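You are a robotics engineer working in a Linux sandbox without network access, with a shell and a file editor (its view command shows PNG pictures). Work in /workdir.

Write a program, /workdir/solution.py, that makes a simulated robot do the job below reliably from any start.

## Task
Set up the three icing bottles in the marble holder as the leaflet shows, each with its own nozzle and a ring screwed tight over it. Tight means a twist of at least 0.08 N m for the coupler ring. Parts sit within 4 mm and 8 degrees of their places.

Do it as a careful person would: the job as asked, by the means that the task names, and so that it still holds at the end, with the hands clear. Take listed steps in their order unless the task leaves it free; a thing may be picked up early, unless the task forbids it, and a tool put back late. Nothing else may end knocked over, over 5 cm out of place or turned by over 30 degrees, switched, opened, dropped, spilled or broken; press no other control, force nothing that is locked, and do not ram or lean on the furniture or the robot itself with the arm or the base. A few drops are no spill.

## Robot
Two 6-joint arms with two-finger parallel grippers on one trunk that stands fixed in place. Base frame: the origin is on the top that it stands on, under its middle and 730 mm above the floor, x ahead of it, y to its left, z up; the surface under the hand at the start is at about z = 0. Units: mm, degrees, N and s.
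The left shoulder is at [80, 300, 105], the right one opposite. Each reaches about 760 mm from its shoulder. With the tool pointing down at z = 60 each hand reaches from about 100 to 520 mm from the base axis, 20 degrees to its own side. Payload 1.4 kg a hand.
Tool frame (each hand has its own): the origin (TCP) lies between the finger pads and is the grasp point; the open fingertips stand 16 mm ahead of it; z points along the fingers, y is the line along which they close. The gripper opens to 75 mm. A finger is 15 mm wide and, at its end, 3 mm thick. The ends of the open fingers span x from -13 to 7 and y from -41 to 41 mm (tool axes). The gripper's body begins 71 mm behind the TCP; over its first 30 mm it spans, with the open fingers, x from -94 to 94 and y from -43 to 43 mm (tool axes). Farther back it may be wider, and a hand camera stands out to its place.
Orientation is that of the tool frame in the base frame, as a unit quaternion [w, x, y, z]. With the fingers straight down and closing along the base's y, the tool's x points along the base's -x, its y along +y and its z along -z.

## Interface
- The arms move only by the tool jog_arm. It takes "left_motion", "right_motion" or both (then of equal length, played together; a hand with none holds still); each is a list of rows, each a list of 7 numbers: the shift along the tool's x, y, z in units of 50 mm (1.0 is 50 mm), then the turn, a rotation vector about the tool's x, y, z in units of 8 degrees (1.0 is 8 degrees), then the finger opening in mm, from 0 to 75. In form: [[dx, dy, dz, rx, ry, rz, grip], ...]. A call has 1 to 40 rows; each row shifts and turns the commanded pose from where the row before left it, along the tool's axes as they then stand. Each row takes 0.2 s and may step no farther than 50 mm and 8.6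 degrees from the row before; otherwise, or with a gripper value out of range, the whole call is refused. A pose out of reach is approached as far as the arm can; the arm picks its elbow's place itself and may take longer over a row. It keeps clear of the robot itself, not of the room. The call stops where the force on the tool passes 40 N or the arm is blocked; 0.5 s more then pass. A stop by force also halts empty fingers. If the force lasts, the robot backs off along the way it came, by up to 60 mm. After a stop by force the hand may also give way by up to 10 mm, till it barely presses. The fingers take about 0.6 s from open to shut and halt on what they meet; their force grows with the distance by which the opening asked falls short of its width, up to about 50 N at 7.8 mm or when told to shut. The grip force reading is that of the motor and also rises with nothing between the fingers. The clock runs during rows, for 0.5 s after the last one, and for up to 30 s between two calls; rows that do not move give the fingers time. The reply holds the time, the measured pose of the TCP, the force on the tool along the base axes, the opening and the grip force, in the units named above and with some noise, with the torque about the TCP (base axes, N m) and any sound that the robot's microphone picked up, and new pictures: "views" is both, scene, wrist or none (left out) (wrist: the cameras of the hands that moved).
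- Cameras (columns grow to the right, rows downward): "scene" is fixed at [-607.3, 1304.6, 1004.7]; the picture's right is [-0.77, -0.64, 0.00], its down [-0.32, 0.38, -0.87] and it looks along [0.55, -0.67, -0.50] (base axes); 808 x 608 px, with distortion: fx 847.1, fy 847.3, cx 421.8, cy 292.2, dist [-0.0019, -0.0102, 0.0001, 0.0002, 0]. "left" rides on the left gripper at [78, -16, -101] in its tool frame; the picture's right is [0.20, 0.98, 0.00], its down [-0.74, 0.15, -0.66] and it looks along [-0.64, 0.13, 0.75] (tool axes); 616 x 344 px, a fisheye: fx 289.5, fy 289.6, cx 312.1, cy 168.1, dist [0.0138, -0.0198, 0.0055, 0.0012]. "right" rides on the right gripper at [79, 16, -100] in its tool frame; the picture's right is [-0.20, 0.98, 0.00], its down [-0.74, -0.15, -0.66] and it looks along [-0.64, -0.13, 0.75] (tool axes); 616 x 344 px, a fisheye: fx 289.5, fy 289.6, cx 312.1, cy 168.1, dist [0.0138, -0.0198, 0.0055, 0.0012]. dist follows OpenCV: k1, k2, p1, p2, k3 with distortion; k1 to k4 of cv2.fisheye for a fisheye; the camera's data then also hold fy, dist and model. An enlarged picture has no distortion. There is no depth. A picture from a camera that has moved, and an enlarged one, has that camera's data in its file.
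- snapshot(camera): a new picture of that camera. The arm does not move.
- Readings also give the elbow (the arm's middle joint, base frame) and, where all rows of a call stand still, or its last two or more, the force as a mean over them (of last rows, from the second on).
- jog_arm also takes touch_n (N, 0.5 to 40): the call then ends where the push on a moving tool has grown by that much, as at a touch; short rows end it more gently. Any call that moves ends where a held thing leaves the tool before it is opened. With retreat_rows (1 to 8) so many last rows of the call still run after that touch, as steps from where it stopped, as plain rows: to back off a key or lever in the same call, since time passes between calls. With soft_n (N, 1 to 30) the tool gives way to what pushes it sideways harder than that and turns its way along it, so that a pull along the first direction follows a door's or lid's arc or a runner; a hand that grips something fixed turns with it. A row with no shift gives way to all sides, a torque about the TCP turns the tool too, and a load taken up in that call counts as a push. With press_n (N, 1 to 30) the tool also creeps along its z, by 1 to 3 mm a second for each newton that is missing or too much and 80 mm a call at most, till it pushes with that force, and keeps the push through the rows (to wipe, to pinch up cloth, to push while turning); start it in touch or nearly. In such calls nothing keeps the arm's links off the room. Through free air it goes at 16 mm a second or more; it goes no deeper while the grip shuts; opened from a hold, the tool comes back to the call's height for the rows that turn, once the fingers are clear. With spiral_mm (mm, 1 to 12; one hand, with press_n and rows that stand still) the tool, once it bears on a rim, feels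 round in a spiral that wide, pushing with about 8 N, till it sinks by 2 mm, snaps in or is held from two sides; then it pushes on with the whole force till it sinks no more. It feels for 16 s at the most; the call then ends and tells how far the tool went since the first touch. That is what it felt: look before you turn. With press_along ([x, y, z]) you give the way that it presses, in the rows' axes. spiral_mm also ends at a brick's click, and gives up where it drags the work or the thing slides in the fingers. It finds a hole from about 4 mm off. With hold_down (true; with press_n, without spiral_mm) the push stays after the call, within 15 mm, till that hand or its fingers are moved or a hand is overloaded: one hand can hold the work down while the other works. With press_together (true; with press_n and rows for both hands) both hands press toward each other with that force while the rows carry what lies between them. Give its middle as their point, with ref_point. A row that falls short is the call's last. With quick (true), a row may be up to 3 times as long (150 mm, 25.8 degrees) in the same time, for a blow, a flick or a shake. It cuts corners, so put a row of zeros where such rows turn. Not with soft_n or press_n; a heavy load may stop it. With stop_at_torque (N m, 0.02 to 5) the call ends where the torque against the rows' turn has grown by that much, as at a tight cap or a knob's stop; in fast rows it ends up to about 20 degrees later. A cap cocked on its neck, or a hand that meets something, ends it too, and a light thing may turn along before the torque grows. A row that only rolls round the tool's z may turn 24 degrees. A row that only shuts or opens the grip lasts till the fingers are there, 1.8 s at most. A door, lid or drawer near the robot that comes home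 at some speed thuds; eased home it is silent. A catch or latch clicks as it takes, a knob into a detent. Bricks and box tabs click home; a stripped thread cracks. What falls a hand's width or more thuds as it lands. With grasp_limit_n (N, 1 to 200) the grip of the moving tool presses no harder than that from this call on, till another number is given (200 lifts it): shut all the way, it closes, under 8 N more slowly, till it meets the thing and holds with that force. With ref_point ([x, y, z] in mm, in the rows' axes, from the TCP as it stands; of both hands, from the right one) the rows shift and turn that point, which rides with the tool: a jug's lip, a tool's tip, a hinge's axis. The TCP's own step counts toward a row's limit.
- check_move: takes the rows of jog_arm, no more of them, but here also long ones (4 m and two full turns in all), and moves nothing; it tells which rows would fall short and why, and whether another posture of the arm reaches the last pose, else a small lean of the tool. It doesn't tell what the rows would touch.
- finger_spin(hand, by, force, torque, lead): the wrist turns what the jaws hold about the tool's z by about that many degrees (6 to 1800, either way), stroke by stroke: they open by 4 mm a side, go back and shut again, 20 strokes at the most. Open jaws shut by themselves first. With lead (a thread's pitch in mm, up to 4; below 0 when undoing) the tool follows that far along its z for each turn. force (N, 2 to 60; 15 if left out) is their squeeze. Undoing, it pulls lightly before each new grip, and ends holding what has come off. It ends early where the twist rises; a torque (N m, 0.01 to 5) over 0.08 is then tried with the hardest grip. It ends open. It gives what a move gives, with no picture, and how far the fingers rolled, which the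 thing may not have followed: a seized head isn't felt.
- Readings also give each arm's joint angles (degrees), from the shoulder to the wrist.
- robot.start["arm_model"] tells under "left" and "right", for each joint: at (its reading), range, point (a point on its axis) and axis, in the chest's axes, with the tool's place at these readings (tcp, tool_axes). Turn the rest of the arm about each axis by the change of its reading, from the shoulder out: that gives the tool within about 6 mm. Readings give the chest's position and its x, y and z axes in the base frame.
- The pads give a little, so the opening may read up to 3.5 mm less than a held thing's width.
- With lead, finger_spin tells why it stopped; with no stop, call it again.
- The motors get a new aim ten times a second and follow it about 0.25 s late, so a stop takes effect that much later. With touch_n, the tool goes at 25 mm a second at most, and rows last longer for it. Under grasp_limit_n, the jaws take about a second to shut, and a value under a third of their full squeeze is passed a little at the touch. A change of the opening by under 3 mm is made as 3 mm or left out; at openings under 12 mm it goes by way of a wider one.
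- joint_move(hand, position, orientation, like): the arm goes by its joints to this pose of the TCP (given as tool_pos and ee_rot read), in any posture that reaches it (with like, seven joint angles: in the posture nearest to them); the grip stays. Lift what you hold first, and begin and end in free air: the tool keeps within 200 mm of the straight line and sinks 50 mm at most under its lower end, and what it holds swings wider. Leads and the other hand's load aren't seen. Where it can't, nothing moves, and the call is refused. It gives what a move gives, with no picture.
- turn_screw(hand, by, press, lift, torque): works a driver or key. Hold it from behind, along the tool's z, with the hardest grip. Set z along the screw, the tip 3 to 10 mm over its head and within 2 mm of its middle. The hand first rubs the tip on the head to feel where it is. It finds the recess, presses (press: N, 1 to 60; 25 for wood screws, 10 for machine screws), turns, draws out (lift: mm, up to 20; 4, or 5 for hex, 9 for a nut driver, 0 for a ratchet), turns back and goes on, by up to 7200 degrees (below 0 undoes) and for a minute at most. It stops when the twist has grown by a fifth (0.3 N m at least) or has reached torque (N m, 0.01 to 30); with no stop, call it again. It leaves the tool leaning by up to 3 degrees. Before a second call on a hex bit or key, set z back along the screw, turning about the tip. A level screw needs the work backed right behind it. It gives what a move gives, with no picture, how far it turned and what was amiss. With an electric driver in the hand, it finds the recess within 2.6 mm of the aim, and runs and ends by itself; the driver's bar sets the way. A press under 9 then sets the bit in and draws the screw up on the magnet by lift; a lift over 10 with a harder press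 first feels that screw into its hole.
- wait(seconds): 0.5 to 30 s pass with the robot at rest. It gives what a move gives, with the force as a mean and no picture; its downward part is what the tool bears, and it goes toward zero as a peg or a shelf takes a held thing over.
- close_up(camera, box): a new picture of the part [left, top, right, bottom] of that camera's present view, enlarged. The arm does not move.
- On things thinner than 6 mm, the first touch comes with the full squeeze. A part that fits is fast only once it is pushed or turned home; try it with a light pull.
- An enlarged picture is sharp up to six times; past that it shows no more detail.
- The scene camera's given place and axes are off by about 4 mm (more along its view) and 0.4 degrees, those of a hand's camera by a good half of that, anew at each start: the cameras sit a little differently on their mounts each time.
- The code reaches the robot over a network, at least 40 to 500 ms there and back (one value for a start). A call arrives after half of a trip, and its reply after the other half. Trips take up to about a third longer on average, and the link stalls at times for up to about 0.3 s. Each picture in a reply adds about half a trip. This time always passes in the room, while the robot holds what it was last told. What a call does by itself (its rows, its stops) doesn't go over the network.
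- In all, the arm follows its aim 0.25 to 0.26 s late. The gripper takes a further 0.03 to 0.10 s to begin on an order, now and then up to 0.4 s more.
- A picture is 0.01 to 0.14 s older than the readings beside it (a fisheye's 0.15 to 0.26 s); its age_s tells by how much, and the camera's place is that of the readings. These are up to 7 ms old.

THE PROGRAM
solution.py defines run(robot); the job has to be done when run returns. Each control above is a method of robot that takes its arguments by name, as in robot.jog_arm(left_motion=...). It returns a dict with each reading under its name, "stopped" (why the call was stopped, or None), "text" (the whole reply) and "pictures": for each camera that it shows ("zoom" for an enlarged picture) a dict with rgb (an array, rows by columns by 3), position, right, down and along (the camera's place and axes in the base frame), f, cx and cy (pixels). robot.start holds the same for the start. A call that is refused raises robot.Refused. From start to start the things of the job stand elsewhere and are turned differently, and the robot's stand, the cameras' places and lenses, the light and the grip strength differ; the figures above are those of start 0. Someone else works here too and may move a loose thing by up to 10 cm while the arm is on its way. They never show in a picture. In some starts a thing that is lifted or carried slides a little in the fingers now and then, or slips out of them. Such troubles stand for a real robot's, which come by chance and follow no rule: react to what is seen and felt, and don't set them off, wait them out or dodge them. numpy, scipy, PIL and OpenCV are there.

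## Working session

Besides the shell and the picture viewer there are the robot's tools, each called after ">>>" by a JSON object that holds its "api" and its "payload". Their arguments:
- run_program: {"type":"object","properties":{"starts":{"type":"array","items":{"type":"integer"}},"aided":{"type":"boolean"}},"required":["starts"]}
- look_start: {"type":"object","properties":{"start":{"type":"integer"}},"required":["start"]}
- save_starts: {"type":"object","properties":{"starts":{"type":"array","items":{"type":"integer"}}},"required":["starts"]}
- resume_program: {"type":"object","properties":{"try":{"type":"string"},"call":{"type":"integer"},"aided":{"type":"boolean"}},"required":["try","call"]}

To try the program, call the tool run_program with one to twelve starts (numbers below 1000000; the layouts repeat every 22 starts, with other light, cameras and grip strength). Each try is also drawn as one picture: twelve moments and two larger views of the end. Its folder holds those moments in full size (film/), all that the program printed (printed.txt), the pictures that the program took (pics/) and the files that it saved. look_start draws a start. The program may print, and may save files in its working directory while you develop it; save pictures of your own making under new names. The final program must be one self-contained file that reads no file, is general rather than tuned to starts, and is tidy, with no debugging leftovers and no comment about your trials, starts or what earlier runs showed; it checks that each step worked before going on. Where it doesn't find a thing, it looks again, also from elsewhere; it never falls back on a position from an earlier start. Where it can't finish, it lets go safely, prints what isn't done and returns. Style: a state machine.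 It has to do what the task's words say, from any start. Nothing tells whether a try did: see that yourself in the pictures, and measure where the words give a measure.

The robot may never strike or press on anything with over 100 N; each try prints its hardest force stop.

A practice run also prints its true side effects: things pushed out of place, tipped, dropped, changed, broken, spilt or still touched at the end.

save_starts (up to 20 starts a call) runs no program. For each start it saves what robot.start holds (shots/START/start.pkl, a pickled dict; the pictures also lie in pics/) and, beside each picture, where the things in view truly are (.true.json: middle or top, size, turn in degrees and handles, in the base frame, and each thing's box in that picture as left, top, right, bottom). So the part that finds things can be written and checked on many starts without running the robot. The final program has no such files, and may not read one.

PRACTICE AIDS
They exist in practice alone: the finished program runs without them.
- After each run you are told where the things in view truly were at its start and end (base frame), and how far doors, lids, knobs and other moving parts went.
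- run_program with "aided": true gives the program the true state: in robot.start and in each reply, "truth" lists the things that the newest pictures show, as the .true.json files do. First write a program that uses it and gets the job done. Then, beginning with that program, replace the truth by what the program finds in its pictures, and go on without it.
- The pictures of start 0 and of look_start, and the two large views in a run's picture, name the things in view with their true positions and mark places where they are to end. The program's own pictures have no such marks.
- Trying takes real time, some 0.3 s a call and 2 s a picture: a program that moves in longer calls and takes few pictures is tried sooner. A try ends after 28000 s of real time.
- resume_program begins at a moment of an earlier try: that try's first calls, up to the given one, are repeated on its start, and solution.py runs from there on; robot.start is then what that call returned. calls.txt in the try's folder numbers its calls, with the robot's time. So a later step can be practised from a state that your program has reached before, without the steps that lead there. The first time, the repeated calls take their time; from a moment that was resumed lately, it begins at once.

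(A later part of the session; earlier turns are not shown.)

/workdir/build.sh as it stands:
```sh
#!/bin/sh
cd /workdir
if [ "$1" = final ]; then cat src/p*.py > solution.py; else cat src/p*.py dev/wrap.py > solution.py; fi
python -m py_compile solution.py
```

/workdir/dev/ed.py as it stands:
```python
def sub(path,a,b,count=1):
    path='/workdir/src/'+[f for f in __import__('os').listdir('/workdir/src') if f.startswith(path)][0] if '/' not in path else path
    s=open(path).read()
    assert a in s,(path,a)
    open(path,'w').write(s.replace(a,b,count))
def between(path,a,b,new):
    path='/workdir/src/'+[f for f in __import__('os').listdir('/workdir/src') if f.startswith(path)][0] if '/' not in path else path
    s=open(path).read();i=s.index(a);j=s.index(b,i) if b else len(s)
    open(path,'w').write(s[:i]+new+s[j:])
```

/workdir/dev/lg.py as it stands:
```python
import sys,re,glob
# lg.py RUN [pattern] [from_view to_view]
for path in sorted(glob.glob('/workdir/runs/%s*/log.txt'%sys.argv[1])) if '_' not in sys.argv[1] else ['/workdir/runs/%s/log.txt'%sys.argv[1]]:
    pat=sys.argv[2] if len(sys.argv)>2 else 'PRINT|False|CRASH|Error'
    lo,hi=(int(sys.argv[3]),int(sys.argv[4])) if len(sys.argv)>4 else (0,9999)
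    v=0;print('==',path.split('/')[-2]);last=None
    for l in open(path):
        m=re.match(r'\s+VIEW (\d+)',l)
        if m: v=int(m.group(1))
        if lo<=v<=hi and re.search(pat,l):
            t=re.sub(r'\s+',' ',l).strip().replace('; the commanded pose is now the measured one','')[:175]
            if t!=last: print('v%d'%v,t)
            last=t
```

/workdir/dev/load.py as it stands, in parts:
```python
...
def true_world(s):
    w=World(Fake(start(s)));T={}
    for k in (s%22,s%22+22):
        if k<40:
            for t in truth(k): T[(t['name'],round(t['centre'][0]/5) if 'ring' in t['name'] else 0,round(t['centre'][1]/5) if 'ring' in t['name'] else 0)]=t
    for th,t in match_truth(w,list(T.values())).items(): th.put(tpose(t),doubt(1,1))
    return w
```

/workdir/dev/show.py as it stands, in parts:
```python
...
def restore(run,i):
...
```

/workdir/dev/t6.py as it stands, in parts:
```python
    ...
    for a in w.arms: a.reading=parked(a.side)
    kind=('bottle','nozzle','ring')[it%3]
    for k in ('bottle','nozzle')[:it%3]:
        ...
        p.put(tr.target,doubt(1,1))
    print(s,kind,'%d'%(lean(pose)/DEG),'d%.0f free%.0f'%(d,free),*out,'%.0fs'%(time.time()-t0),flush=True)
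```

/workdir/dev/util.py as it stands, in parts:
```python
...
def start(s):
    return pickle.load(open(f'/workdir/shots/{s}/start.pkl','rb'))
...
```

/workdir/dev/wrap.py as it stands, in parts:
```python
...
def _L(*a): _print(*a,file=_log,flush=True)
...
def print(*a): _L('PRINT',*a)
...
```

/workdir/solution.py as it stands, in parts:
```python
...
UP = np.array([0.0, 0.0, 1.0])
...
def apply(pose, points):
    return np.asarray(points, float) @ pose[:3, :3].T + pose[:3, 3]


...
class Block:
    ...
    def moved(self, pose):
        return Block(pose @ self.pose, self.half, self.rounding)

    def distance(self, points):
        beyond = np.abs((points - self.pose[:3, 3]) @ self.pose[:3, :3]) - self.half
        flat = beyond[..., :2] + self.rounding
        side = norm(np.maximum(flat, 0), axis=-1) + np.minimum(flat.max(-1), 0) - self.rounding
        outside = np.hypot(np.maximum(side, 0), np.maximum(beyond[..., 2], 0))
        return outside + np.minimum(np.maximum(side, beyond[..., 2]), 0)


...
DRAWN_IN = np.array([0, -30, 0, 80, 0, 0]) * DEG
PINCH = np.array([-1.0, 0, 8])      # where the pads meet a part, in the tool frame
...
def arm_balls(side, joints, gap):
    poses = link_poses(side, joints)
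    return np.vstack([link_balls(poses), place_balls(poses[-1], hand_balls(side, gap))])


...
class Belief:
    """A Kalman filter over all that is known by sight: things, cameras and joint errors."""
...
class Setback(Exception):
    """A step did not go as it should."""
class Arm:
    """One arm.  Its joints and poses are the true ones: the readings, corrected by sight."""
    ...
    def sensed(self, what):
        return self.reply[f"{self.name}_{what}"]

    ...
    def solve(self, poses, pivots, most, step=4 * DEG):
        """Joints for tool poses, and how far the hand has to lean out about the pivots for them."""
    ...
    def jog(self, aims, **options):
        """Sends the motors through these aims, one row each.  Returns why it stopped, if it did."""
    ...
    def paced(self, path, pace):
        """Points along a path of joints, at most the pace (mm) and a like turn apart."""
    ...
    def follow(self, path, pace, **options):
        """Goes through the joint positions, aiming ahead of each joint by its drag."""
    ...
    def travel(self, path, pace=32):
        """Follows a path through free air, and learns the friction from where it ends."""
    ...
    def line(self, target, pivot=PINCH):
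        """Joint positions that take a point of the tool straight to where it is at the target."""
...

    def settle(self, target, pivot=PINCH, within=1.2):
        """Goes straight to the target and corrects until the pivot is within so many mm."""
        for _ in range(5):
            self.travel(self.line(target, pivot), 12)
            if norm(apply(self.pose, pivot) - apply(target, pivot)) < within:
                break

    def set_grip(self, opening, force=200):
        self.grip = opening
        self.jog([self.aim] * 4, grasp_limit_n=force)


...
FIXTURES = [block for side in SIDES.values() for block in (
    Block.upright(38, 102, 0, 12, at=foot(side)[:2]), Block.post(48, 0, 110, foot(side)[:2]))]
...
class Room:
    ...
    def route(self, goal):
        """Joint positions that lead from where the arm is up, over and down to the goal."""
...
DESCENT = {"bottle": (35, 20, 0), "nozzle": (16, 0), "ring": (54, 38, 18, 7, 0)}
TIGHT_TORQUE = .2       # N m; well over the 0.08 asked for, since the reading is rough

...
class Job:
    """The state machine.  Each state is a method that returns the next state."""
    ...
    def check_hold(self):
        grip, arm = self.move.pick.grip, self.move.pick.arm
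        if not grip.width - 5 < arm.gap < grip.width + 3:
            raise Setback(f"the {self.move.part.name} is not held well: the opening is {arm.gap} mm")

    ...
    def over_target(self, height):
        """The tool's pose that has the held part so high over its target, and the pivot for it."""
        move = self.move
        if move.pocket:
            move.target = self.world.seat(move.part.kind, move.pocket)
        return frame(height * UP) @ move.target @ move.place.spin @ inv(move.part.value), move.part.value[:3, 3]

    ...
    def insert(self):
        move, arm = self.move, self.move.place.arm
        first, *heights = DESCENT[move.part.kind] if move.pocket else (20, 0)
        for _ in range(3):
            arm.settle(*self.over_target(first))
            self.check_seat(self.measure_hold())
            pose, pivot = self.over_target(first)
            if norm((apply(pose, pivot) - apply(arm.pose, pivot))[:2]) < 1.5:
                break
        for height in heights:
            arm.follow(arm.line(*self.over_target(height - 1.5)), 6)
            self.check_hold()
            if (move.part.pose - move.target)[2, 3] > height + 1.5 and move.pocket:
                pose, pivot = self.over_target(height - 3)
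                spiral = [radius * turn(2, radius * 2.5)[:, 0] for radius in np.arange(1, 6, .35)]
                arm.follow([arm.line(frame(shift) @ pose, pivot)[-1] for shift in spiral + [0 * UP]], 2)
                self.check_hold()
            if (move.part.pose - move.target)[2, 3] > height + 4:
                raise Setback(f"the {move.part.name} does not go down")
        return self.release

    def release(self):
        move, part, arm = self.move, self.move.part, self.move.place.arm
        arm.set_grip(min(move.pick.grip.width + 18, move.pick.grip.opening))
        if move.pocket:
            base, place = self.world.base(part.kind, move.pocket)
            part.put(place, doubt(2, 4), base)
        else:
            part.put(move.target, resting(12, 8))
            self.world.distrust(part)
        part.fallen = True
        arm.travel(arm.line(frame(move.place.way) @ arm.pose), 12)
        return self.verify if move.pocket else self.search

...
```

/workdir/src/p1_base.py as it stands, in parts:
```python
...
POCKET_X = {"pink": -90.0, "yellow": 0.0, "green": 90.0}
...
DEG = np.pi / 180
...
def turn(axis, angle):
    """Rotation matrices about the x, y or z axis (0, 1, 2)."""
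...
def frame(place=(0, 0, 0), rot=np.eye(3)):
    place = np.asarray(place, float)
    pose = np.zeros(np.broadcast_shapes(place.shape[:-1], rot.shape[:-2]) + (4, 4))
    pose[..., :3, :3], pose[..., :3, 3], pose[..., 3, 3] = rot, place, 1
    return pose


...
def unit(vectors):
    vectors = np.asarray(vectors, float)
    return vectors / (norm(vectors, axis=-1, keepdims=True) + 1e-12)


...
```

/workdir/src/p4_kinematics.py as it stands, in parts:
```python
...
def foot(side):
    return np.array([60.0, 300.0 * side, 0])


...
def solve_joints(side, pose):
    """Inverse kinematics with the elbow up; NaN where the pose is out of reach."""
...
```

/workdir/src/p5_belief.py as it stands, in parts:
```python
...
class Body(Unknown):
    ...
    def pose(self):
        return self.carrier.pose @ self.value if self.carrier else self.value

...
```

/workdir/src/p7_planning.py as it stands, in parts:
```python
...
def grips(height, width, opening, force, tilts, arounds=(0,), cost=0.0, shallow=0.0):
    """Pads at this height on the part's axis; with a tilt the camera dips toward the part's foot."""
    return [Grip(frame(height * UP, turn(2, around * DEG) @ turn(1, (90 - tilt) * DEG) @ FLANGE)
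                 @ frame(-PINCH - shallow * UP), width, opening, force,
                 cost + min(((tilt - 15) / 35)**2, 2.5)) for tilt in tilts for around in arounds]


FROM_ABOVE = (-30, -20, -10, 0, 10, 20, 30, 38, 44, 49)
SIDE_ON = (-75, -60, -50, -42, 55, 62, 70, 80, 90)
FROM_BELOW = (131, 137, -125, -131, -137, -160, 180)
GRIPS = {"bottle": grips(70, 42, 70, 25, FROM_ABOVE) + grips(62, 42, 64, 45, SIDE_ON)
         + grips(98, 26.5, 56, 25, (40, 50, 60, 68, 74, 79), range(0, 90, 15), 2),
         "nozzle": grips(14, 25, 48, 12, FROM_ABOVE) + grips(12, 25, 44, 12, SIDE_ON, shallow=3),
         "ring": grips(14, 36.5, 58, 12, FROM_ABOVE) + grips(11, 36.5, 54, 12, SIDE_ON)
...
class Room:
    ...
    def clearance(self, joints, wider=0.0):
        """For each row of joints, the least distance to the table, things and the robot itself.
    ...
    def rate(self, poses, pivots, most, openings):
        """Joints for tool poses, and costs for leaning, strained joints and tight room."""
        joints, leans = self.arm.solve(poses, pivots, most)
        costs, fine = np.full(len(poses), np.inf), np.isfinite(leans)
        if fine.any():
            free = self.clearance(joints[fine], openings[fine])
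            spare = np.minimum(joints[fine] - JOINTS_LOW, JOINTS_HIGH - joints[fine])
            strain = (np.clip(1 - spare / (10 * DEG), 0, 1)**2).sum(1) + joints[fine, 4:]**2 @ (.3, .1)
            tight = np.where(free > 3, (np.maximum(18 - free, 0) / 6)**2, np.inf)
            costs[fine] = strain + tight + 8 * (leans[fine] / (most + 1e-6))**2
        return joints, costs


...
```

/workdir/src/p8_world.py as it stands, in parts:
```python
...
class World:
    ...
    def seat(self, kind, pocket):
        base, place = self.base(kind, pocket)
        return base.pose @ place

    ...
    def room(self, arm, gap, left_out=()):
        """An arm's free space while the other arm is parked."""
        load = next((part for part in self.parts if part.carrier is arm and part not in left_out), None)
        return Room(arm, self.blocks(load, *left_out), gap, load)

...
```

```bash
cd /workdir/dev; export OMP_NUM_THREADS=1 OPENBLAS_NUM_THREADS=1; python lg.py 015_start1 '.' 71 73 | cut -c1-120; python - <<'EOF'
from show import *
for j in start(0)['arm_model']['left']['joints'] if 'joints' in start(0)['arm_model']['left'] else []: print(j)
D=[]
for s in range(22):
    w=true_world(s);D.append([int(min(norm(p.pose[:3,3]-foot(k)) for k in(1,-1))) for p in w.parts])
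    print(s,D[-1],[int(min(norm(w.seat('bottle',p)[:3,3]-foot(k)) for k in(1,-1))) for p in POCKET_X])
w,v,d=restore('015_start15',30)
p=w.parts[2];print(p.pose[:3,3],[a.error/DEG for a in w.arms])
for a in w.arms:
  R=w.room(a,50,[p]);x,y,_=p.pose[:3,3]-foot(a.side)
  for h in(98,107):
    for t in(68,74,79,83,87):
        g=grips(h,26,50,20,[t],[0])[0];T=frame(p.pose[:3,3],turn(2,np.arctan2(y,x)))@g.pose;q=solve_joints(a.side,T)
        print(a.name,h,t,q/DEG,R.clearance(q[None]) if np.isfinite(q).all() else '')
EOF
```

```text
== 015_start1
v71 VIEW 71 call 273 left
v71 OBS ring H True m0.85 s0.78 p0.84 z0.4 d140 [ 6.2 -9. -1.6] y0 lean 1/3
v71 OBS yellow bottle P None m0.79 s0.08 p1.00 z0.8 d265 [ 6.6 -8.8 0.2] y-2 lean 0/0
v71 OBS black nozzle P True m0.98 s0.65 p1.00 z0.7 d182 [ 7. -8.8 0.1] y0 lean 0/0
v71 STATE insert call 273 cpu 50
v71 #274 574s l 4rows [355.0, 269.2, 172.1] F [-0.9, 0.1, -0.3] Tz 0.0 gap 36.6
v71 #275 576s l 3rows [354.4, 269.9, 177.2] F [0.4, 0.3, 1.0] Tz 0.0 gap 36.6
v71 #276 577s l 3rows [355.3, 269.6, 173.3] F [-0.4, -1.1, -0.5] Tz 0.0 gap 36.6
v71 #277 578s l 3rows [354.3, 269.6, 177.3] F [0.0, 0.1, 1.3] Tz 0.01 gap 36.6
v71 #278 579s l 3rows [355.0, 269.4, 174.0] F [-0.1, 0.0, 0.5] Tz 0.03 gap 36.6
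v71 #279 580s l 1rows [355.0, 269.4, 174.0] F [0.4, 0.0, -0.4] Tz -0.01 gap 36.6
v72 VIEW 72 call 279 left
v72 OBS ring H True m0.80 s0.78 p0.80 z0.2 d140 [ 6.1 -7.6 -0. ] y0 lean 1/1
v72 OBS holder T None m1.00 s0.07 p1.00 z0.1 d254 [ 5.4 -7.6 0.2] y-2 lean 0/0
v72 OBS yellow bottle P None m0.97 s0.22 p1.00 z0.8 d247 [ 6.6 -8.7 0.2] y-2 lean 0/0
v72 OBS black nozzle P True m0.92 s0.53 p1.00 z1.0 d167 [ 7. -8.6 0.1] y0 lean 0/0
v72 #280 582s l 5rows [354.5, 270.3, 159.5] F [-0.2, 0.0, 0.0] Tz 0.03 gap 36.6
v72 #281 584s l 6rows [354.2, 271.2, 136.1] F [-0.6, -0.5, 0.2] Tz -0.03 gap 36.6
v72 #282 585s l 4rows [353.8, 270.8, 128.2] F [0.4, 0.8, 0.9] Tz 0.01 gap 36.6
v72 #283 587s l 4rows [359.4, 269.7, 126.3] F [-0.6, -1.0, 2.3] Tz 0.0 gap 36.6
v72 #284 594s l 31rows [360.7, 270.2, 126.2] F [-0.4, -0.7, 3.1] Tz 0.0 gap 36.6
v72 PRINT Setback in insert: the ring does not go down
v72 STATE recover call 284 cpu 50
v72 #285 595s l 3rows [360.7, 270.2, 126.2] F [0.1, 0.1, 2.4] Tz 0.0 gap 36.6
v72 #286 597s l 7rows [361.0, 270.7, 174.7] F [0.2, -0.5, -0.2] Tz 0.01 gap 36.6
v72 #287 598s l 1rows [361.0, 270.5, 174.7] F [0.2, -0.6, -0.7] Tz 0.04 gap 36.6
v73 VIEW 73 call 287 left
v73 #288 600s r 3rows [236.9, -392.1, 301.7] F [-0.1, 0.0, -0.9] Tz -0.01 gap 42.9
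v73 STATE search call 288 cpu 52
v73 STATE choose call 288 cpu 52
v73 STATE carry call 288 cpu 52 ring left tilt 32 w37 cost 0.2 -> yellow [364.9 259.3 106.6]
v73 #289 602s l 4rows [354.5, 269.7, 190.9] F [0.7, -0.3, -0.6] Tz 0.04 gap 36.6
v73 #290 603s l 1rows [354.5, 269.7, 190.8] F [0.5, -0.2, 0.0] Tz 0.02 gap 36.6
0 [397, 305, 477, 479, 581, 390, 336, 304, 242] [378, 352, 349]
1 [299, 530, 481, 511, 499, 441, 362, 382, 269] [282, 300, 342]
2 [521, 472, 696, 417, 270, 331, 310, 295, 214] [387, 304, 226]
3 [588, 382, 456, 262, 237, 304, 282, 309, 237] [254, 344, 423]
4 [595, 649, 550, 446, 132, 292, 388, 334, 421] [298, 387, 476]
5 [227, 443, 303, 376, 476, 304, 497, 444, 324] [355, 265, 175]
6 [410, 334, 500, 395, 409, 324, 467, 284, 403] [339, 321, 328]
7 [348, 594, 502, 363, 233, 317, 455, 334, 277] [466, 438, 426]
8 [421, 590, 247, 377, 470, 419, 450, 336, 470] [526, 444, 366]
9 [380, 299, 397, 327, 415, 455, 457, 520, 353] [352, 263, 175]
10 [727, 660, 528, 216, 415, 193, 272, 189, 345] [338, 411, 490]
11 [387, 499, 509, 272, 427, 456, 295, 192, 316] [399, 365, 351]
12 [360, 211, 380, 422, 414, 211, 396, 449, 470] [234, 305, 383]
13 [583, 493, 424, 282, 179, 308, 329, 437, 278] [566, 509, 419]
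14 [542, 394, 657, 229, 232, 446, 310, 318, 291] [248, 294, 357]
15 [572, 710, 754, 450, 388, 392, 320, 271, 239] [495, 577, 661]
16 [272, 359, 465, 381, 333, 337, 345, 496, 217] [435, 346, 259]
17 [460, 617, 604, 158, 348, 143, 187, 234, 328] [236, 321, 408]
18 [269, 496, 442, 388, 538, 305, 427, 483, 386] [334, 328, 346]
19 [432, 476, 727, 300, 180, 290, 334, 229, 295] [469, 493, 532]
20 [439, 444, 480, 452, 540, 359, 429, 469, 351] [225, 284, 356]
21 [629, 750, 455, 183, 291, 141, 365, 236, 292] [519, 445, 376]
[765.96  21.68  -0.06] [array([-0.2 ,  0.61, -0.89, -0.04,  2.29,  1.37]), array([ 0.8 ,  0.48, -0.99, -0.42, -1.24, -0.41])]
left 98 68 [-21.52    nan    nan    nan   0.    -0.  ] 
left 98 74 [-21.52    nan    nan    nan   0.    -0.  ] 
left 98 79 [-21.52  72.   -58.44  -2.55  -0.    -0.  ] [2.]
left 98 83 [-21.52  69.27 -49.23 -13.04  -0.     0.  ] [-0.25]
left 98 87 [-21.52  68.44 -43.68 -21.76   0.    -0.  ] [-2.8]
left 107 68 [-21.52    nan    nan    nan   0.    -0.  ] 
left 107 74 [-21.52    nan    nan    nan   0.    -0.  ] 
left 107 79 [-21.52  72.15 -60.8   -0.35  -0.    -0.  ] [3.27]
left 107 83 [-21.52  68.85 -50.46 -11.39  -0.     0.  ] [-0.25]
left 107 87 [-21.52  67.79 -44.45 -20.33   0.    -0.  ] [-2.81]
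right 98 68 [24.5  nan  nan  nan -0.  -0. ] 
right 98 74 [24.5  nan  nan  nan -0.   0. ] 
right 98 79 [24.5  nan  nan  nan  0.  -0. ] 
right 98 83 [24.5  nan  nan  nan -0.   0. ] 
right 98 87 [ 24.5   77.71 -62.29 -12.42  -0.    -0.  ] [-36.27]
right 107 68 [24.5  nan  nan  nan -0.  -0. ] 
right 107 74 [24.5  nan  nan  nan -0.   0. ] 
right 107 79 [24.5  nan  nan  nan  0.  -0. ] 
right 107 83 [24.5  nan  nan  nan -0.   0. ] 
right 107 87 [ 24.5   77.61 -64.12 -10.49  -0.    -0.  ] [-28.73]
```

```bash
cd /workdir/dev; export OMP_NUM_THREADS=1 OPENBLAS_NUM_THREADS=1; python - <<'EOF'
from show import *
w,v,d=restore('015_start15',30)
p=w.parts[2];a=w.arms[0];x,y,_=p.pose[:3,3]-foot(a.side)
g=grips(107,26,50,20,[83],[0])[0];T=frame(p.pose[:3,3],turn(2,np.arctan2(y,x)))@g.pose;q=solve_joints(a.side,T)
B=arm_balls(1,q,50)
for t in w.things:
    for b in t.shape.blocks:
        dd=b.moved(t.pose).distance(B[:,:3])-B[:,3]
        if dd.min()<30: print(t.name,dd.argmin(),B[dd.argmin()],dd.min())
for b in FIXTURES:
    dd=b.distance(B[3:,:3])-B[3:,3];print(dd.argmin(),dd.min())
print(start(0)['arm_model']['left'])
EOF
cd /workdir; cat src/p[1-7]*.py > solution.py && cat >> solution.py <<'EOF'
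def run(robot):
    np.set_printoptions(precision=1,suppress=True)
    arm=Arm(robot,'left',Belief())
    def rep(tag):
        arm.jog([arm.aim],views='wrist')
        t=[t for t in arm.reply['truth'] if 'pink' in t['name']]
        print(tag,apply(arm.pose,(0,0,16)),arm.sensed('ft_force'),[(x['centre'],x['yaw'],x['tilt']) for x in t])
        return np.array(t[0]['centre']) if t else None
    c=np.array([623,258,21.])
    arm.set_grip(12)
    for k in range(2):
        x,y,_=c-foot(1);R=turn(2,np.arctan2(y,x))
        T=frame(c*(1,1,0),R)@grips(52,0,0,0,[48])[0].pose
        q=solve_joints(1,frame(110*UP)@T)
        arm.travel([np.r_[q[0],DRAWN_IN[1:]],q] if k==0 else [q]);arm.settle(frame(15*UP)@T);rep('over')
        T=frame(-(8+8*k)*UP)@T
        arm.follow(arm.line(T),6);rep('pressed')
        for d in(25,50,75):
            arm.follow(arm.line(frame(-d*R[:,0])@T),6);c=rep('drag')
        arm.travel(arm.line(frame(60*UP)@arm.pose));c=rep('up')
EOF
tail -1 runs/015_start3/calls.txt
```

```text
holder 28 [639.73  52.1   36.08  18.  ] -0.2549223425901559
green bottle 49 [760.35  -4.6  101.86   3.  ] 13.539825610872999
green bottle 49 [760.35  -4.6  101.86   3.  ] 10.330305159434541
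green bottle 49 [760.35  -4.6  101.86   3.  ] 13.830437037776374
0 127.78228244281075
0 62.223928151365826
0 434.76644782347665
1 472.6758763832253
0 232.6698497355955
{'at': [0.46, 25.23, 0.0, 74.63, 80.8, 89.88, 0.62], 'range': [[-148.0, 173.0], [-88.0, 118.0], [0.0, 0.0], [2.0, 175.0], [-88.0, 88.0], [2.0, 178.0], [-118.0, 118.0]], 'point': [[60.0, 300.0, -40.9], [80.0, 299.8, 0.0], [80.0, 299.8, 0.0], [192.5, 298.9, 238.9], [444.2, 296.9, 256.0], [482.8, 296.6, 181.6], [442.9, 296.9, 146.7]], 'axis': [[0.0, 0.0, -1.0], [0.008, 1.0, 0.0], [0.0, 0.0, 0.0], [0.008, 1.0, 0.0], [0.008, 1.0, 0.0], [0.9999, -0.008, -0.0115], [0.0116, 0.002, 0.9999]], 'slides': [False, False, False, False, False, False, False], 'tcp': [397.4, 296.5, 16.2], 'tool_axes': [[-0.9999, -0.0029, 0.0116], [-0.0029, 1.0, -0.002], [-0.0116, -0.002, -0.9999]]}
126 283.4 s jog_arm
```

>>> {"api": "resume_program", "payload": {"try": "015_start3", "call": 100, "aided": true}}

```text
start 3: the program ran to its end; ended at 266 s after 33 calls; force stops 0; side effects: none; picture: runs/016_start3/film.png
truly, at the start (base frame, mm): marble bottle holder middle [298.0, 51.0, 19.0], turned -43.0 degrees; pink icing bottle middle [641.0, 208.0, 56.0], turned -136.0 degrees; silver star nozzle middle [128.0, 72.0, 21.0], turned -74.0 degrees; yellow icing bottle middle [434.0, 219.0, 56.0], turned 139.0 degrees; black round nozzle middle [182.0, 45.0, 21.0], turned -53.0 degrees; green icing bottle middle [476.0, 113.0, 56.0], turned 131.0 degrees; gold fluted nozzle middle [331.0, -150.0, 21.0], turned 138.0 degrees; coupler ring middle [88.0, -39.0, 9.0], turned 179.0 degrees; coupler ring middle [229.0, -133.0, 9.0], turned -119.0 degrees; coupler ring middle [244.0, -57.0, 9.0],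 turned -132.0 degrees; leaflet middle [609.0, -61.0, 133.0], turned -141.0 degrees
truly, at the end (base frame, mm): marble bottle holder middle [298.0, 51.0, 19.0], turned -43.0 degrees; pink icing bottle middle [618.0, 259.0, 21.0], turned 32.0 degrees; silver star nozzle middle [128.0, 72.0, 21.0], turned -74.0 degrees; yellow icing bottle middle [301.0, 55.0, 66.0], turned 137.0 degrees; black round nozzle middle [182.0, 45.0, 21.0], turned -53.0 degrees; green icing bottle middle [367.0, -6.0, 66.0], turned 137.0 degrees; gold fluted nozzle middle [331.0, -150.0, 21.0], turned 138.0 degrees; coupler ring middle [88.0, -39.0, 9.0], turned 179.0 degrees; coupler ring middle [229.0, -133.0, 9.0], turned -119.0 degrees; coupler ring middle [244.0, -57.0, 9.0], turned -132.0 degrees; leaflet middle [609.0, -61.0, 133.0], turned -141.0 degrees
over [627.9 258.5  60.5] [0.2, -0.1, -0.3] [([623.0, 258.0, 21.0], -148.0, 90)]
pressed [634.  257.7  48.8] [-0.6, 0.4, 1.4] [([623.0, 258.0, 21.0], -35.0, 90)]
drag [613.7 258.2  49. ] [1.0, 0.6, 1.9] [([622.0, 259.0, 21.0], 113.0, 90)]
drag [586.9 261.2  48.7] [-0.2, -1.1, 0.2] [([620.0, 259.0, 21.0], 131.0, 90)]
drag [553.3 263.7  34.8] [-0.5, 0.1, 0.1] [([619.0, 259.0, 21.0], 32.0, 90)]
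up [554.7 263.3  94.3] [0.9, 1.0, -0.3] [([619.0, 259.0, 21.0], 32.0, 90)]
over [624.1 259.   59.8] [0.4, -0.3, 0.3] [([619.0, 259.0, 21.0], 32.0, 90)]
pressed [634.9 258.2  48.6] [-0.7, -0.5, 2.7] [([620.0, 259.0, 21.0], -38.0, 90)]
drag [612.1 260.   48.3] [0.6, 0.4, 3.0] [([619.0, 259.0, 21.0], 110.0, 90)]
drag [586.6 260.9  48.3] [0.5, 0.1, 2.3] [([618.0, 259.0, 21.0], 135.0, 90)]
drag [549.1 263.8  25.8] [0.4, 0.4, 0.2] [([618.0, 259.0, 21.0], 32.0, 90)]
up [547.3 263.9  82.4] [0.4, 0.6, 0.9] [([618.0, 259.0, 21.0], 32.0, 90)]
```

```bash
cd /workdir/dev; export OMP_NUM_THREADS=1 OPENBLAS_NUM_THREADS=1; python - <<'EOF'
from ed import *
between('p7','GRIPS = {"bottle"','''         "nozzle": grips''','''GRIPS = {"bottle": grips(70, 42, 70, 25, FROM_ABOVE) + grips(62, 42, 60, 45, SIDE_ON)
         + grips(35, 42, 60, 45, (-120, -105, -90, 105, 120, 132, 141), cost=1)
         + grips(98, 26.5, 50, 45, (30, 40, 50, 60, 68, 74), range(0, 90, 15), 2)
         + grips(102, 26.5, 44, 45, (79, 84), range(0, 90, 6), 2)
         + grips(102, 26.5, 35, 45, (-75, -60, -48, -38, 50, 70, 90, 105, 120), range(0, 90, 15), 5, 3),
''')
sub('p7','''np.where(free > 3, (np.maximum(18 - free, 0) / 6)**2, np.inf)''','''np.where(free > 0, (np.maximum(18 - free, 0) / 6)**2 + np.maximum(4 - free, 0)**2, np.inf)''')
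sub('/workdir/dev/t6.py',"kind=('bottle','nozzle','ring')[it%3]","it=int(sys.argv[3]);kind=('bottle','nozzle','ring')[it%3]")
sub('/workdir/dev/t6.py',"'d%.0f free%.0f'%(d,free)","'d%.0f free%.0f az%.0f'%(d,free,np.arccos(unit(place-foot(1))@pose[:3,2])/DEG)")
sub('/workdir/dev/t6.py',"    d=min(","    if sys.argv[4:] and free>20 and min(norm(place-foot(k)) for k in(1,-1))<500: continue\n    d=min(")
EOF
(timeout 500 python t6.py 2 45 0 hard > /tmp/t6a.txt 2>&1 &); timeout 500 python t6.py 3 45 0 hard; sleep 20; cat /tmp/t6a.txt
```

```text
19 bottle 90 d469 free0 az86 l-75>90:24 l55:5 4s
3 bottle 90 d578 free57 az177 l-60>0:13 l10:0 3s
4 bottle 90 d543 free27 az129 l-48n:16 3s
13 bottle 90 d511 free56 az98 l84n:13 0s
4 bottle 90 d507 free78 az45 l84n:14 3s
3 bottle 90 d556 free92 az131 l-75n:18 3s
7 bottle 90 d609 free52 az121 l50n:11 0s
21 bottle 90 d747 free38 az56 l-30:inf 0s
20 bottle 90 d522 free12 az151 l-60n:22 3s
1 bottle 90 d467 free11 az142 l-42:6 0s
15 bottle 90 d505 free22 az178 l-42>0:12 r30:1 4s
21 bottle 90 d756 free54 az36 l-30:inf 0s
13 bottle 90 d521 free115 az133 l-42:8 0s
21 bottle 90 d774 free92 az153 l-30:inf 0s
15 bottle 90 d785 free55 az150 l-30:inf 0s
1 bottle 90 d434 free9 az74 l79n:9 0s
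7 bottle 90 d572 free1 az138 l-42:10 3s
4 bottle 90 d639 free115 az34 l132>90:18 r55:4 3s
3 bottle 90 d554 free34 az152 l-75n:16 3s
14 bottle 90 d661 free79 az134 l-38n:16 4s
19 bottle 90 d760 free201 az1 l-30:inf 0s
2 bottle 90 d677 free124 az100 l-60n:21 4s
0 bottle 90 d464 free8 az172 l-60>0:17 l20:0 4s
2 bottle 90 d732 free131 az0 l-30:inf 0s
7 bottle 90 d592 free33 az142 l-50>0:16 l20:0 4s
10 bottle 90 d661 free94 az123 r-42:6 0s
4 bottle 90 d651 free35 az13 l-30:inf 0s
5 bottle 90 d510 free143 az143 l-42:6 0s
7 bottle 90 d642 free5 az39 l141>90:27 l84n:10 7s
19 bottle 90 d806 free187 az39 l-30:inf 0s
10 bottle 90 d761 free161 az90 r-48n:22 4s
10 bottle 90 d530 free50 az143 r-50:6 0s
17 bottle 90 d577 free20 az27 l120n>90:28 r55:4 4s
11 bottle 90 d428 free19 az33 l90>90:21 l55:4 3s
7 bottle 90 d513 free140 az159 l-42:7 0s
2 bottle 90 d690 free148 az72 l120n>90:28 l55:5 4s
10 bottle 90 d720 free140 az33 r-75n>0:27 r10:0 4s
1 bottle 90 d549 free132 az23 l120>90:18 l55:4 4s
17 bottle 90 d623 free1 az86 l79n:16 4s
16 bottle 90 d380 free4 az11 l105>90:18 r55:4 4s
14 bottle 90 d550 free40 az6 l120>90:17 r55:4 4s
20 bottle 90 d501 free26 az53 l84n:22 3s
17 bottle 90 d648 free35 az128 l-48n:16 4s
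16 bottle 90 d335 free2 az163 l-90>90:22 l55:4 4s
2 bottle 90 d662 free93 az110 l79n:13 0s
10 bottle 90 d730 free150 az38 r-75n>0:27 r10:0 4s
13 bottle 90 d553 free10 az119 l-50>0:31 r38:1 4s
2 bottle 90 d728 free168 az101 l120n>90:33 l70:7 4s
21 bottle 90 d661 free40 az76 r-75n>0:27 r30:0 4s
21 bottle 90 d779 free58 az109 l-30:inf 0s
```

```bash
cd /workdir/dev; python - <<'EOF'
from ed import *
sub('p9','''TIGHT_TORQUE =''','''GUIDED = {"bottle": 10, "nozzle": 4, "ring": 13}    # from this height a part slides home by itself
TIGHT_TORQUE =''')
between('p9','        for height in heights:','    def release(self)','''        guided = GUIDED[move.part.kind] if move.pocket else first
        for height in heights:
            arm.follow(arm.line(*self.over_target(height - 1.5)), 6)
            if self.held_height() > max(height + 2, guided):
                pose, pivot = self.over_target(height - 3)
                spiral = [radius * turn(2, radius * 2.5)[:, 0] for radius in np.arange(1, 6, .35)]
                arm.follow([arm.line(frame(shift) @ pose, pivot)[-1] for shift in spiral + [0 * UP]], 2)
            if self.held_height() > max(height + 5, guided):
                raise Setback(f"the {move.part.name} does not go down")
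        return self.release

    def held_height(self):
        self.check_hold()
        return (self.move.part.pose - self.move.target)[2, 3]

''')
between('p6','    def settle(','    def set_grip','''    def settle(self, target, pivot=PINCH, within=1.2):
        """Goes straight to the target and corrects until the pivot is within so many mm."""
        self.travel(self.line(target, pivot), 12)
        for _ in range(4):
            miss = apply(self.pose, pivot) - apply(target, pivot)
            if norm(miss * (1, 1, .6)) < within:
                break
            self.travel(self.line(frame(.25 * miss) @ target, pivot), 12)

''')
W='/workdir/dev/wrap.py'
sub(W,"def run(robot):","""_DROP={}  #INJECT
_rng=np.random.default_rng()
def _inject():
    f=Job.carry
    def carry(self):
        m=self.move;arm=m.place.arm
        if not getattr(m.part,'_dropped',0) and _rng.random()<_DROP.get(m.part.kind,0):
            m.part._dropped=1;pose,pivot=self.over_target(m.place.way[2]+12)
            q=arm.solve(pose[None],apply(pose,pivot)[None],35*DEG,DEG)[0][0]
            path=arm.paced(np.vstack([arm.joints,self.world.room(arm,arm.gap).route(q)]),20)
            arm.travel(path[:1+int(len(path)*.75*_rng.random()**1.5)]);_L('PRINT inject drop',m.part.name,m.part.pose[:3,3])
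            arm.set_grip(arm.gap+12);arm.set_grip(0);raise Setback('injected')
        m.part._dropped=1
        return f(self)
    Job.carry=carry
    g=Job.choose
    def choose(self):
        if _DROP.get('stop') and sum(bool(p.pocket) for p in self.world.parts)>=_DROP['stop']: return self.finish
        return g(self)
    Job.choose=choose
    if _DROP.get('noscrew'):
        def engage(self): self.tight.add(self.pocket);return self.choose
        Job.engage=engage
_inject()
def run(robot):""")
open('/workdir/build.sh','w').write('''#!/bin/sh
cd /workdir
if [ "$1" = final ]; then cat src/p*.py > solution.py; else cat src/p*.py dev/wrap.py | sed "s/^_DROP={}/_DROP=dict($1)/" > solution.py; fi
python -m py_compile solution.py
''')
EOF
cd ..; ./build.sh
```

```text
(no output)
```

>>> {"api": "run_program", "payload": {"starts": [3,15,21,34], "aided": true}}

```text
start 3: the program ran to its end; ended at 904 s after 377 calls; force stops 0; side effects: none; picture: runs/017_start3/film.png
truly, at the start (base frame, mm): marble bottle holder middle [298.0, 51.0, 19.0], turned -43.0 degrees; pink icing bottle middle [641.0, 208.0, 56.0], turned -136.0 degrees; silver star nozzle middle [128.0, 72.0, 21.0], turned -74.0 degrees; yellow icing bottle middle [434.0, 219.0, 56.0], turned 139.0 degrees; black round nozzle middle [182.0, 45.0, 21.0], turned -53.0 degrees; green icing bottle middle [476.0, 113.0, 56.0], turned 131.0 degrees; gold fluted nozzle middle [331.0, -150.0, 21.0], turned 138.0 degrees; coupler ring middle [88.0, -39.0, 9.0], turned 179.0 degrees; coupler ring middle [229.0, -133.0, 9.0], turned -119.0 degrees; coupler ring middle [244.0, -57.0, 9.0], turned -132.0 degrees; leaflet middle [609.0, -61.0, 133.0], turned -141.0 degrees
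truly, at the end (base frame, mm): marble bottle holder middle [298.0, 51.0, 19.0], turned -43.0 degrees; pink icing bottle middle [235.0, 116.0, 66.0], turned -136.0 degrees; silver star nozzle middle [235.0, 115.0, 133.0], turned -30.0 degrees; yellow icing bottle middle [301.0, 54.0, 66.0], turned 134.0 degrees; black round nozzle middle [301.0, 54.0, 133.0], turned -43.0 degrees; green icing bottle middle [367.0, -7.0, 66.0], turned 134.0 degrees; gold fluted nozzle middle [367.0, -7.0, 133.0], turned 121.0 degrees; coupler ring middle [235.0, 116.0, 109.0], turned 89.0 degrees; coupler ring middle [367.0, -7.0, 109.0], turned -122.0 degrees; coupler ring middle [301.0, 54.0, 109.0], turned -121.0 degrees
tight 3 setbacks 0

start 15: the program ran to its end; ended at 2139 s after 765 calls; force stops 0; side effects: ib ring1 is still touched; picture: runs/017_start15/film.png
truly, at the start (base frame, mm): marble bottle holder middle [566.0, -25.0, 19.0], turned 7.0 degrees; pink icing bottle middle [627.0, 218.0, 56.0], turned 120.0 degrees; silver star nozzle middle [92.0, 63.0, 21.0], turned 127.0 degrees; yellow icing bottle middle [764.0, 201.0, 56.0], turned 30.0 degrees; black round nozzle middle [330.0, 127.0, 21.0], turned -8.0 degrees; green icing bottle middle [759.0, 17.0, 56.0], turned -122.0 degrees; gold fluted nozzle middle [214.0, 77.0, 21.0], turned -139.0 degrees; coupler ring middle [510.0, 277.0, 9.0], turned 7.0 degrees; coupler ring middle [375.0, -72.0, 9.0], turned 12.0 degrees; coupler ring middle [393.0, 92.0, 9.0], turned -4.0 degrees; leaflet middle [628.0, -276.0, 133.0], turned -160.0 degrees
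truly, at the end (base frame, mm): marble bottle holder middle [566.0, -25.0, 19.0], turned 7.0 degrees; pink icing bottle middle [476.0, -34.0, 66.0], turned 7.0 degrees; silver star nozzle middle [476.0, -34.0, 133.0], turned 34.0 degrees; yellow icing bottle middle [567.0, -22.0, 66.0], turned 7.0 degrees; black round nozzle middle [567.0, -22.0, 133.0], turned -38.0 degrees; green icing bottle middle [655.0, -10.0, 66.0], turned -176.0 degrees; gold fluted nozzle middle [655.0, -10.0, 133.0], turned -162.0 degrees; coupler ring middle [322.0, 305.0, 198.0], turned -42.0 degrees; coupler ring middle [655.0, -10.0, 109.0], turned 12.0 degrees; coupler ring middle [567.0, -22.0, 119.0], turned -53.0 degrees
CRASH
tight 1 setbacks 8

start 21: the program ran to its end; ended at 1771 s after 615 calls; force stops 0; side effects: none; picture: runs/017_start21/film.png
truly, at the start (base frame, mm): marble bottle holder middle [412.0, -24.0, 19.0], turned -179.0 degrees; pink icing bottle middle [657.0, -99.0, 56.0], turned -100.0 degrees; silver star nozzle middle [293.0, 124.0, 21.0], turned 156.0 degrees; yellow icing bottle middle [783.0, -98.0, 56.0], turned 81.0 degrees; black round nozzle middle [382.0, 127.0, 21.0], turned 22.0 degrees; green icing bottle middle [492.0, -155.0, 56.0], turned -78.0 degrees; gold fluted nozzle middle [224.0, -130.0, 21.0], turned -153.0 degrees; coupler ring middle [177.0, 159.0, 9.0], turned 108.0 degrees; coupler ring middle [316.0, -160.0, 9.0], turned 7.0 degrees; coupler ring middle [68.0, -159.0, 9.0], turned 169.0 degrees; leaflet middle [529.0, -326.0, 133.0], turned -172.0 degrees
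truly, at the end (base frame, mm): marble bottle holder middle [412.0, -24.0, 19.0], turned -179.0 degrees; pink icing bottle middle [502.0, -26.0, 66.0], turned -92.0 degrees; silver star nozzle middle [503.0, -26.0, 133.0], turned 128.0 degrees; yellow icing bottle middle [412.0, -28.0, 66.0], turned 88.0 degrees; black round nozzle middle [412.0, -28.0, 133.0], turned -56.0 degrees; green icing bottle middle [322.0, -30.0, 66.0], turned -88.0 degrees; gold fluted nozzle middle [322.0, -30.0, 133.0], turned -148.0 degrees; coupler ring middle [502.0, -26.0, 109.0], turned 57.0 degrees; coupler ring middle [412.0, -28.0, 109.0], turned 104.0 degrees; coupler ring middle [323.0, -30.0, 119.0], turned -133.0 degrees; leaflet middle [529.0, -326.0, 133.0], turned -172.0 degrees
tight 2 setbacks 8

start 34: the program ran to its end; ended at 1009 s after 368 calls; force stops 0; side effects: none; picture: runs/017_start34/film.png
truly, at the start (base frame, mm): marble bottle holder middle [335.0, 163.0, 19.0], turned 7.0 degrees; pink icing bottle middle [400.0, 421.0, 56.0], turned 1.0 degrees; silver star nozzle middle [463.0, 58.0, 21.0], turned 42.0 degrees; yellow icing bottle middle [126.0, 501.0, 56.0], turned 43.0 degrees; black round nozzle middle [413.0, -119.0, 21.0], turned -17.0 degrees; green icing bottle middle [440.0, 323.0, 56.0], turned -149.0 degrees; gold fluted nozzle middle [465.0, -106.0, 21.0], turned -167.0 degrees; coupler ring middle [468.0, -189.0, 9.0], turned 87.0 degrees; coupler ring middle [384.0, 42.0, 9.0], turned -112.0 degrees; coupler ring middle [155.0, -111.0, 9.0], turned 24.0 degrees; leaflet middle [660.0, 210.0, 133.0], turned -89.0 degrees
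truly, at the end (base frame, mm): marble bottle holder middle [335.0, 163.0, 19.0], turned 7.0 degrees; pink icing bottle middle [246.0, 156.0, 66.0], turned 7.0 degrees; silver star nozzle middle [463.0, 58.0, 21.0], turned 42.0 degrees; yellow icing bottle middle [334.0, 167.0, 66.0], turned 7.0 degrees; black round nozzle middle [333.0, 167.0, 133.0], turned 7.0 degrees; green icing bottle middle [423.0, 178.0, 66.0], turned -83.0 degrees; gold fluted nozzle middle [423.0, 178.0, 133.0], turned -178.0 degrees; coupler ring middle [468.0, -189.0, 9.0], turned 87.0 degrees; coupler ring middle [384.0, 42.0, 9.0], turned -112.0 degrees; coupler ring middle [155.0, -111.0, 9.0], turned 24.0 degrees
tight 0 setbacks 8
```

```bash
cd /workdir; ls; wc -l src/*.py; cat build.sh; ls -d runs/* 2>/dev/null | tail; ls
```

```text
__pycache__
build.sh
dev
out
pics
runs
shots
solution.py
src
start0
   97 src/p1_base.py
  209 src/p2_shapes.py
  286 src/p3_vision.py
   99 src/p4_kinematics.py
   81 src/p5_belief.py
  143 src/p6_arm.py
  259 src/p7_planning.py
  289 src/p8_world.py
  422 src/p9_job.py
 1885 total
#!/bin/sh
cd /workdir
if [ "$1" = final ]; then cat src/p*.py > solution.py; else cat src/p*.py dev/wrap.py | sed "s/^_DROP={}/_DROP=dict($1)/" > solution.py; fi
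python -m py_compile solution.py
runs/014_start9
runs/015_start1
runs/015_start15
runs/015_start2
runs/015_start3
runs/016_start3
runs/017_start15
runs/017_start21
runs/017_start3
runs/017_start34
__pycache__
build.sh
dev
out
pics
runs
shots
solution.py
src
start0
```

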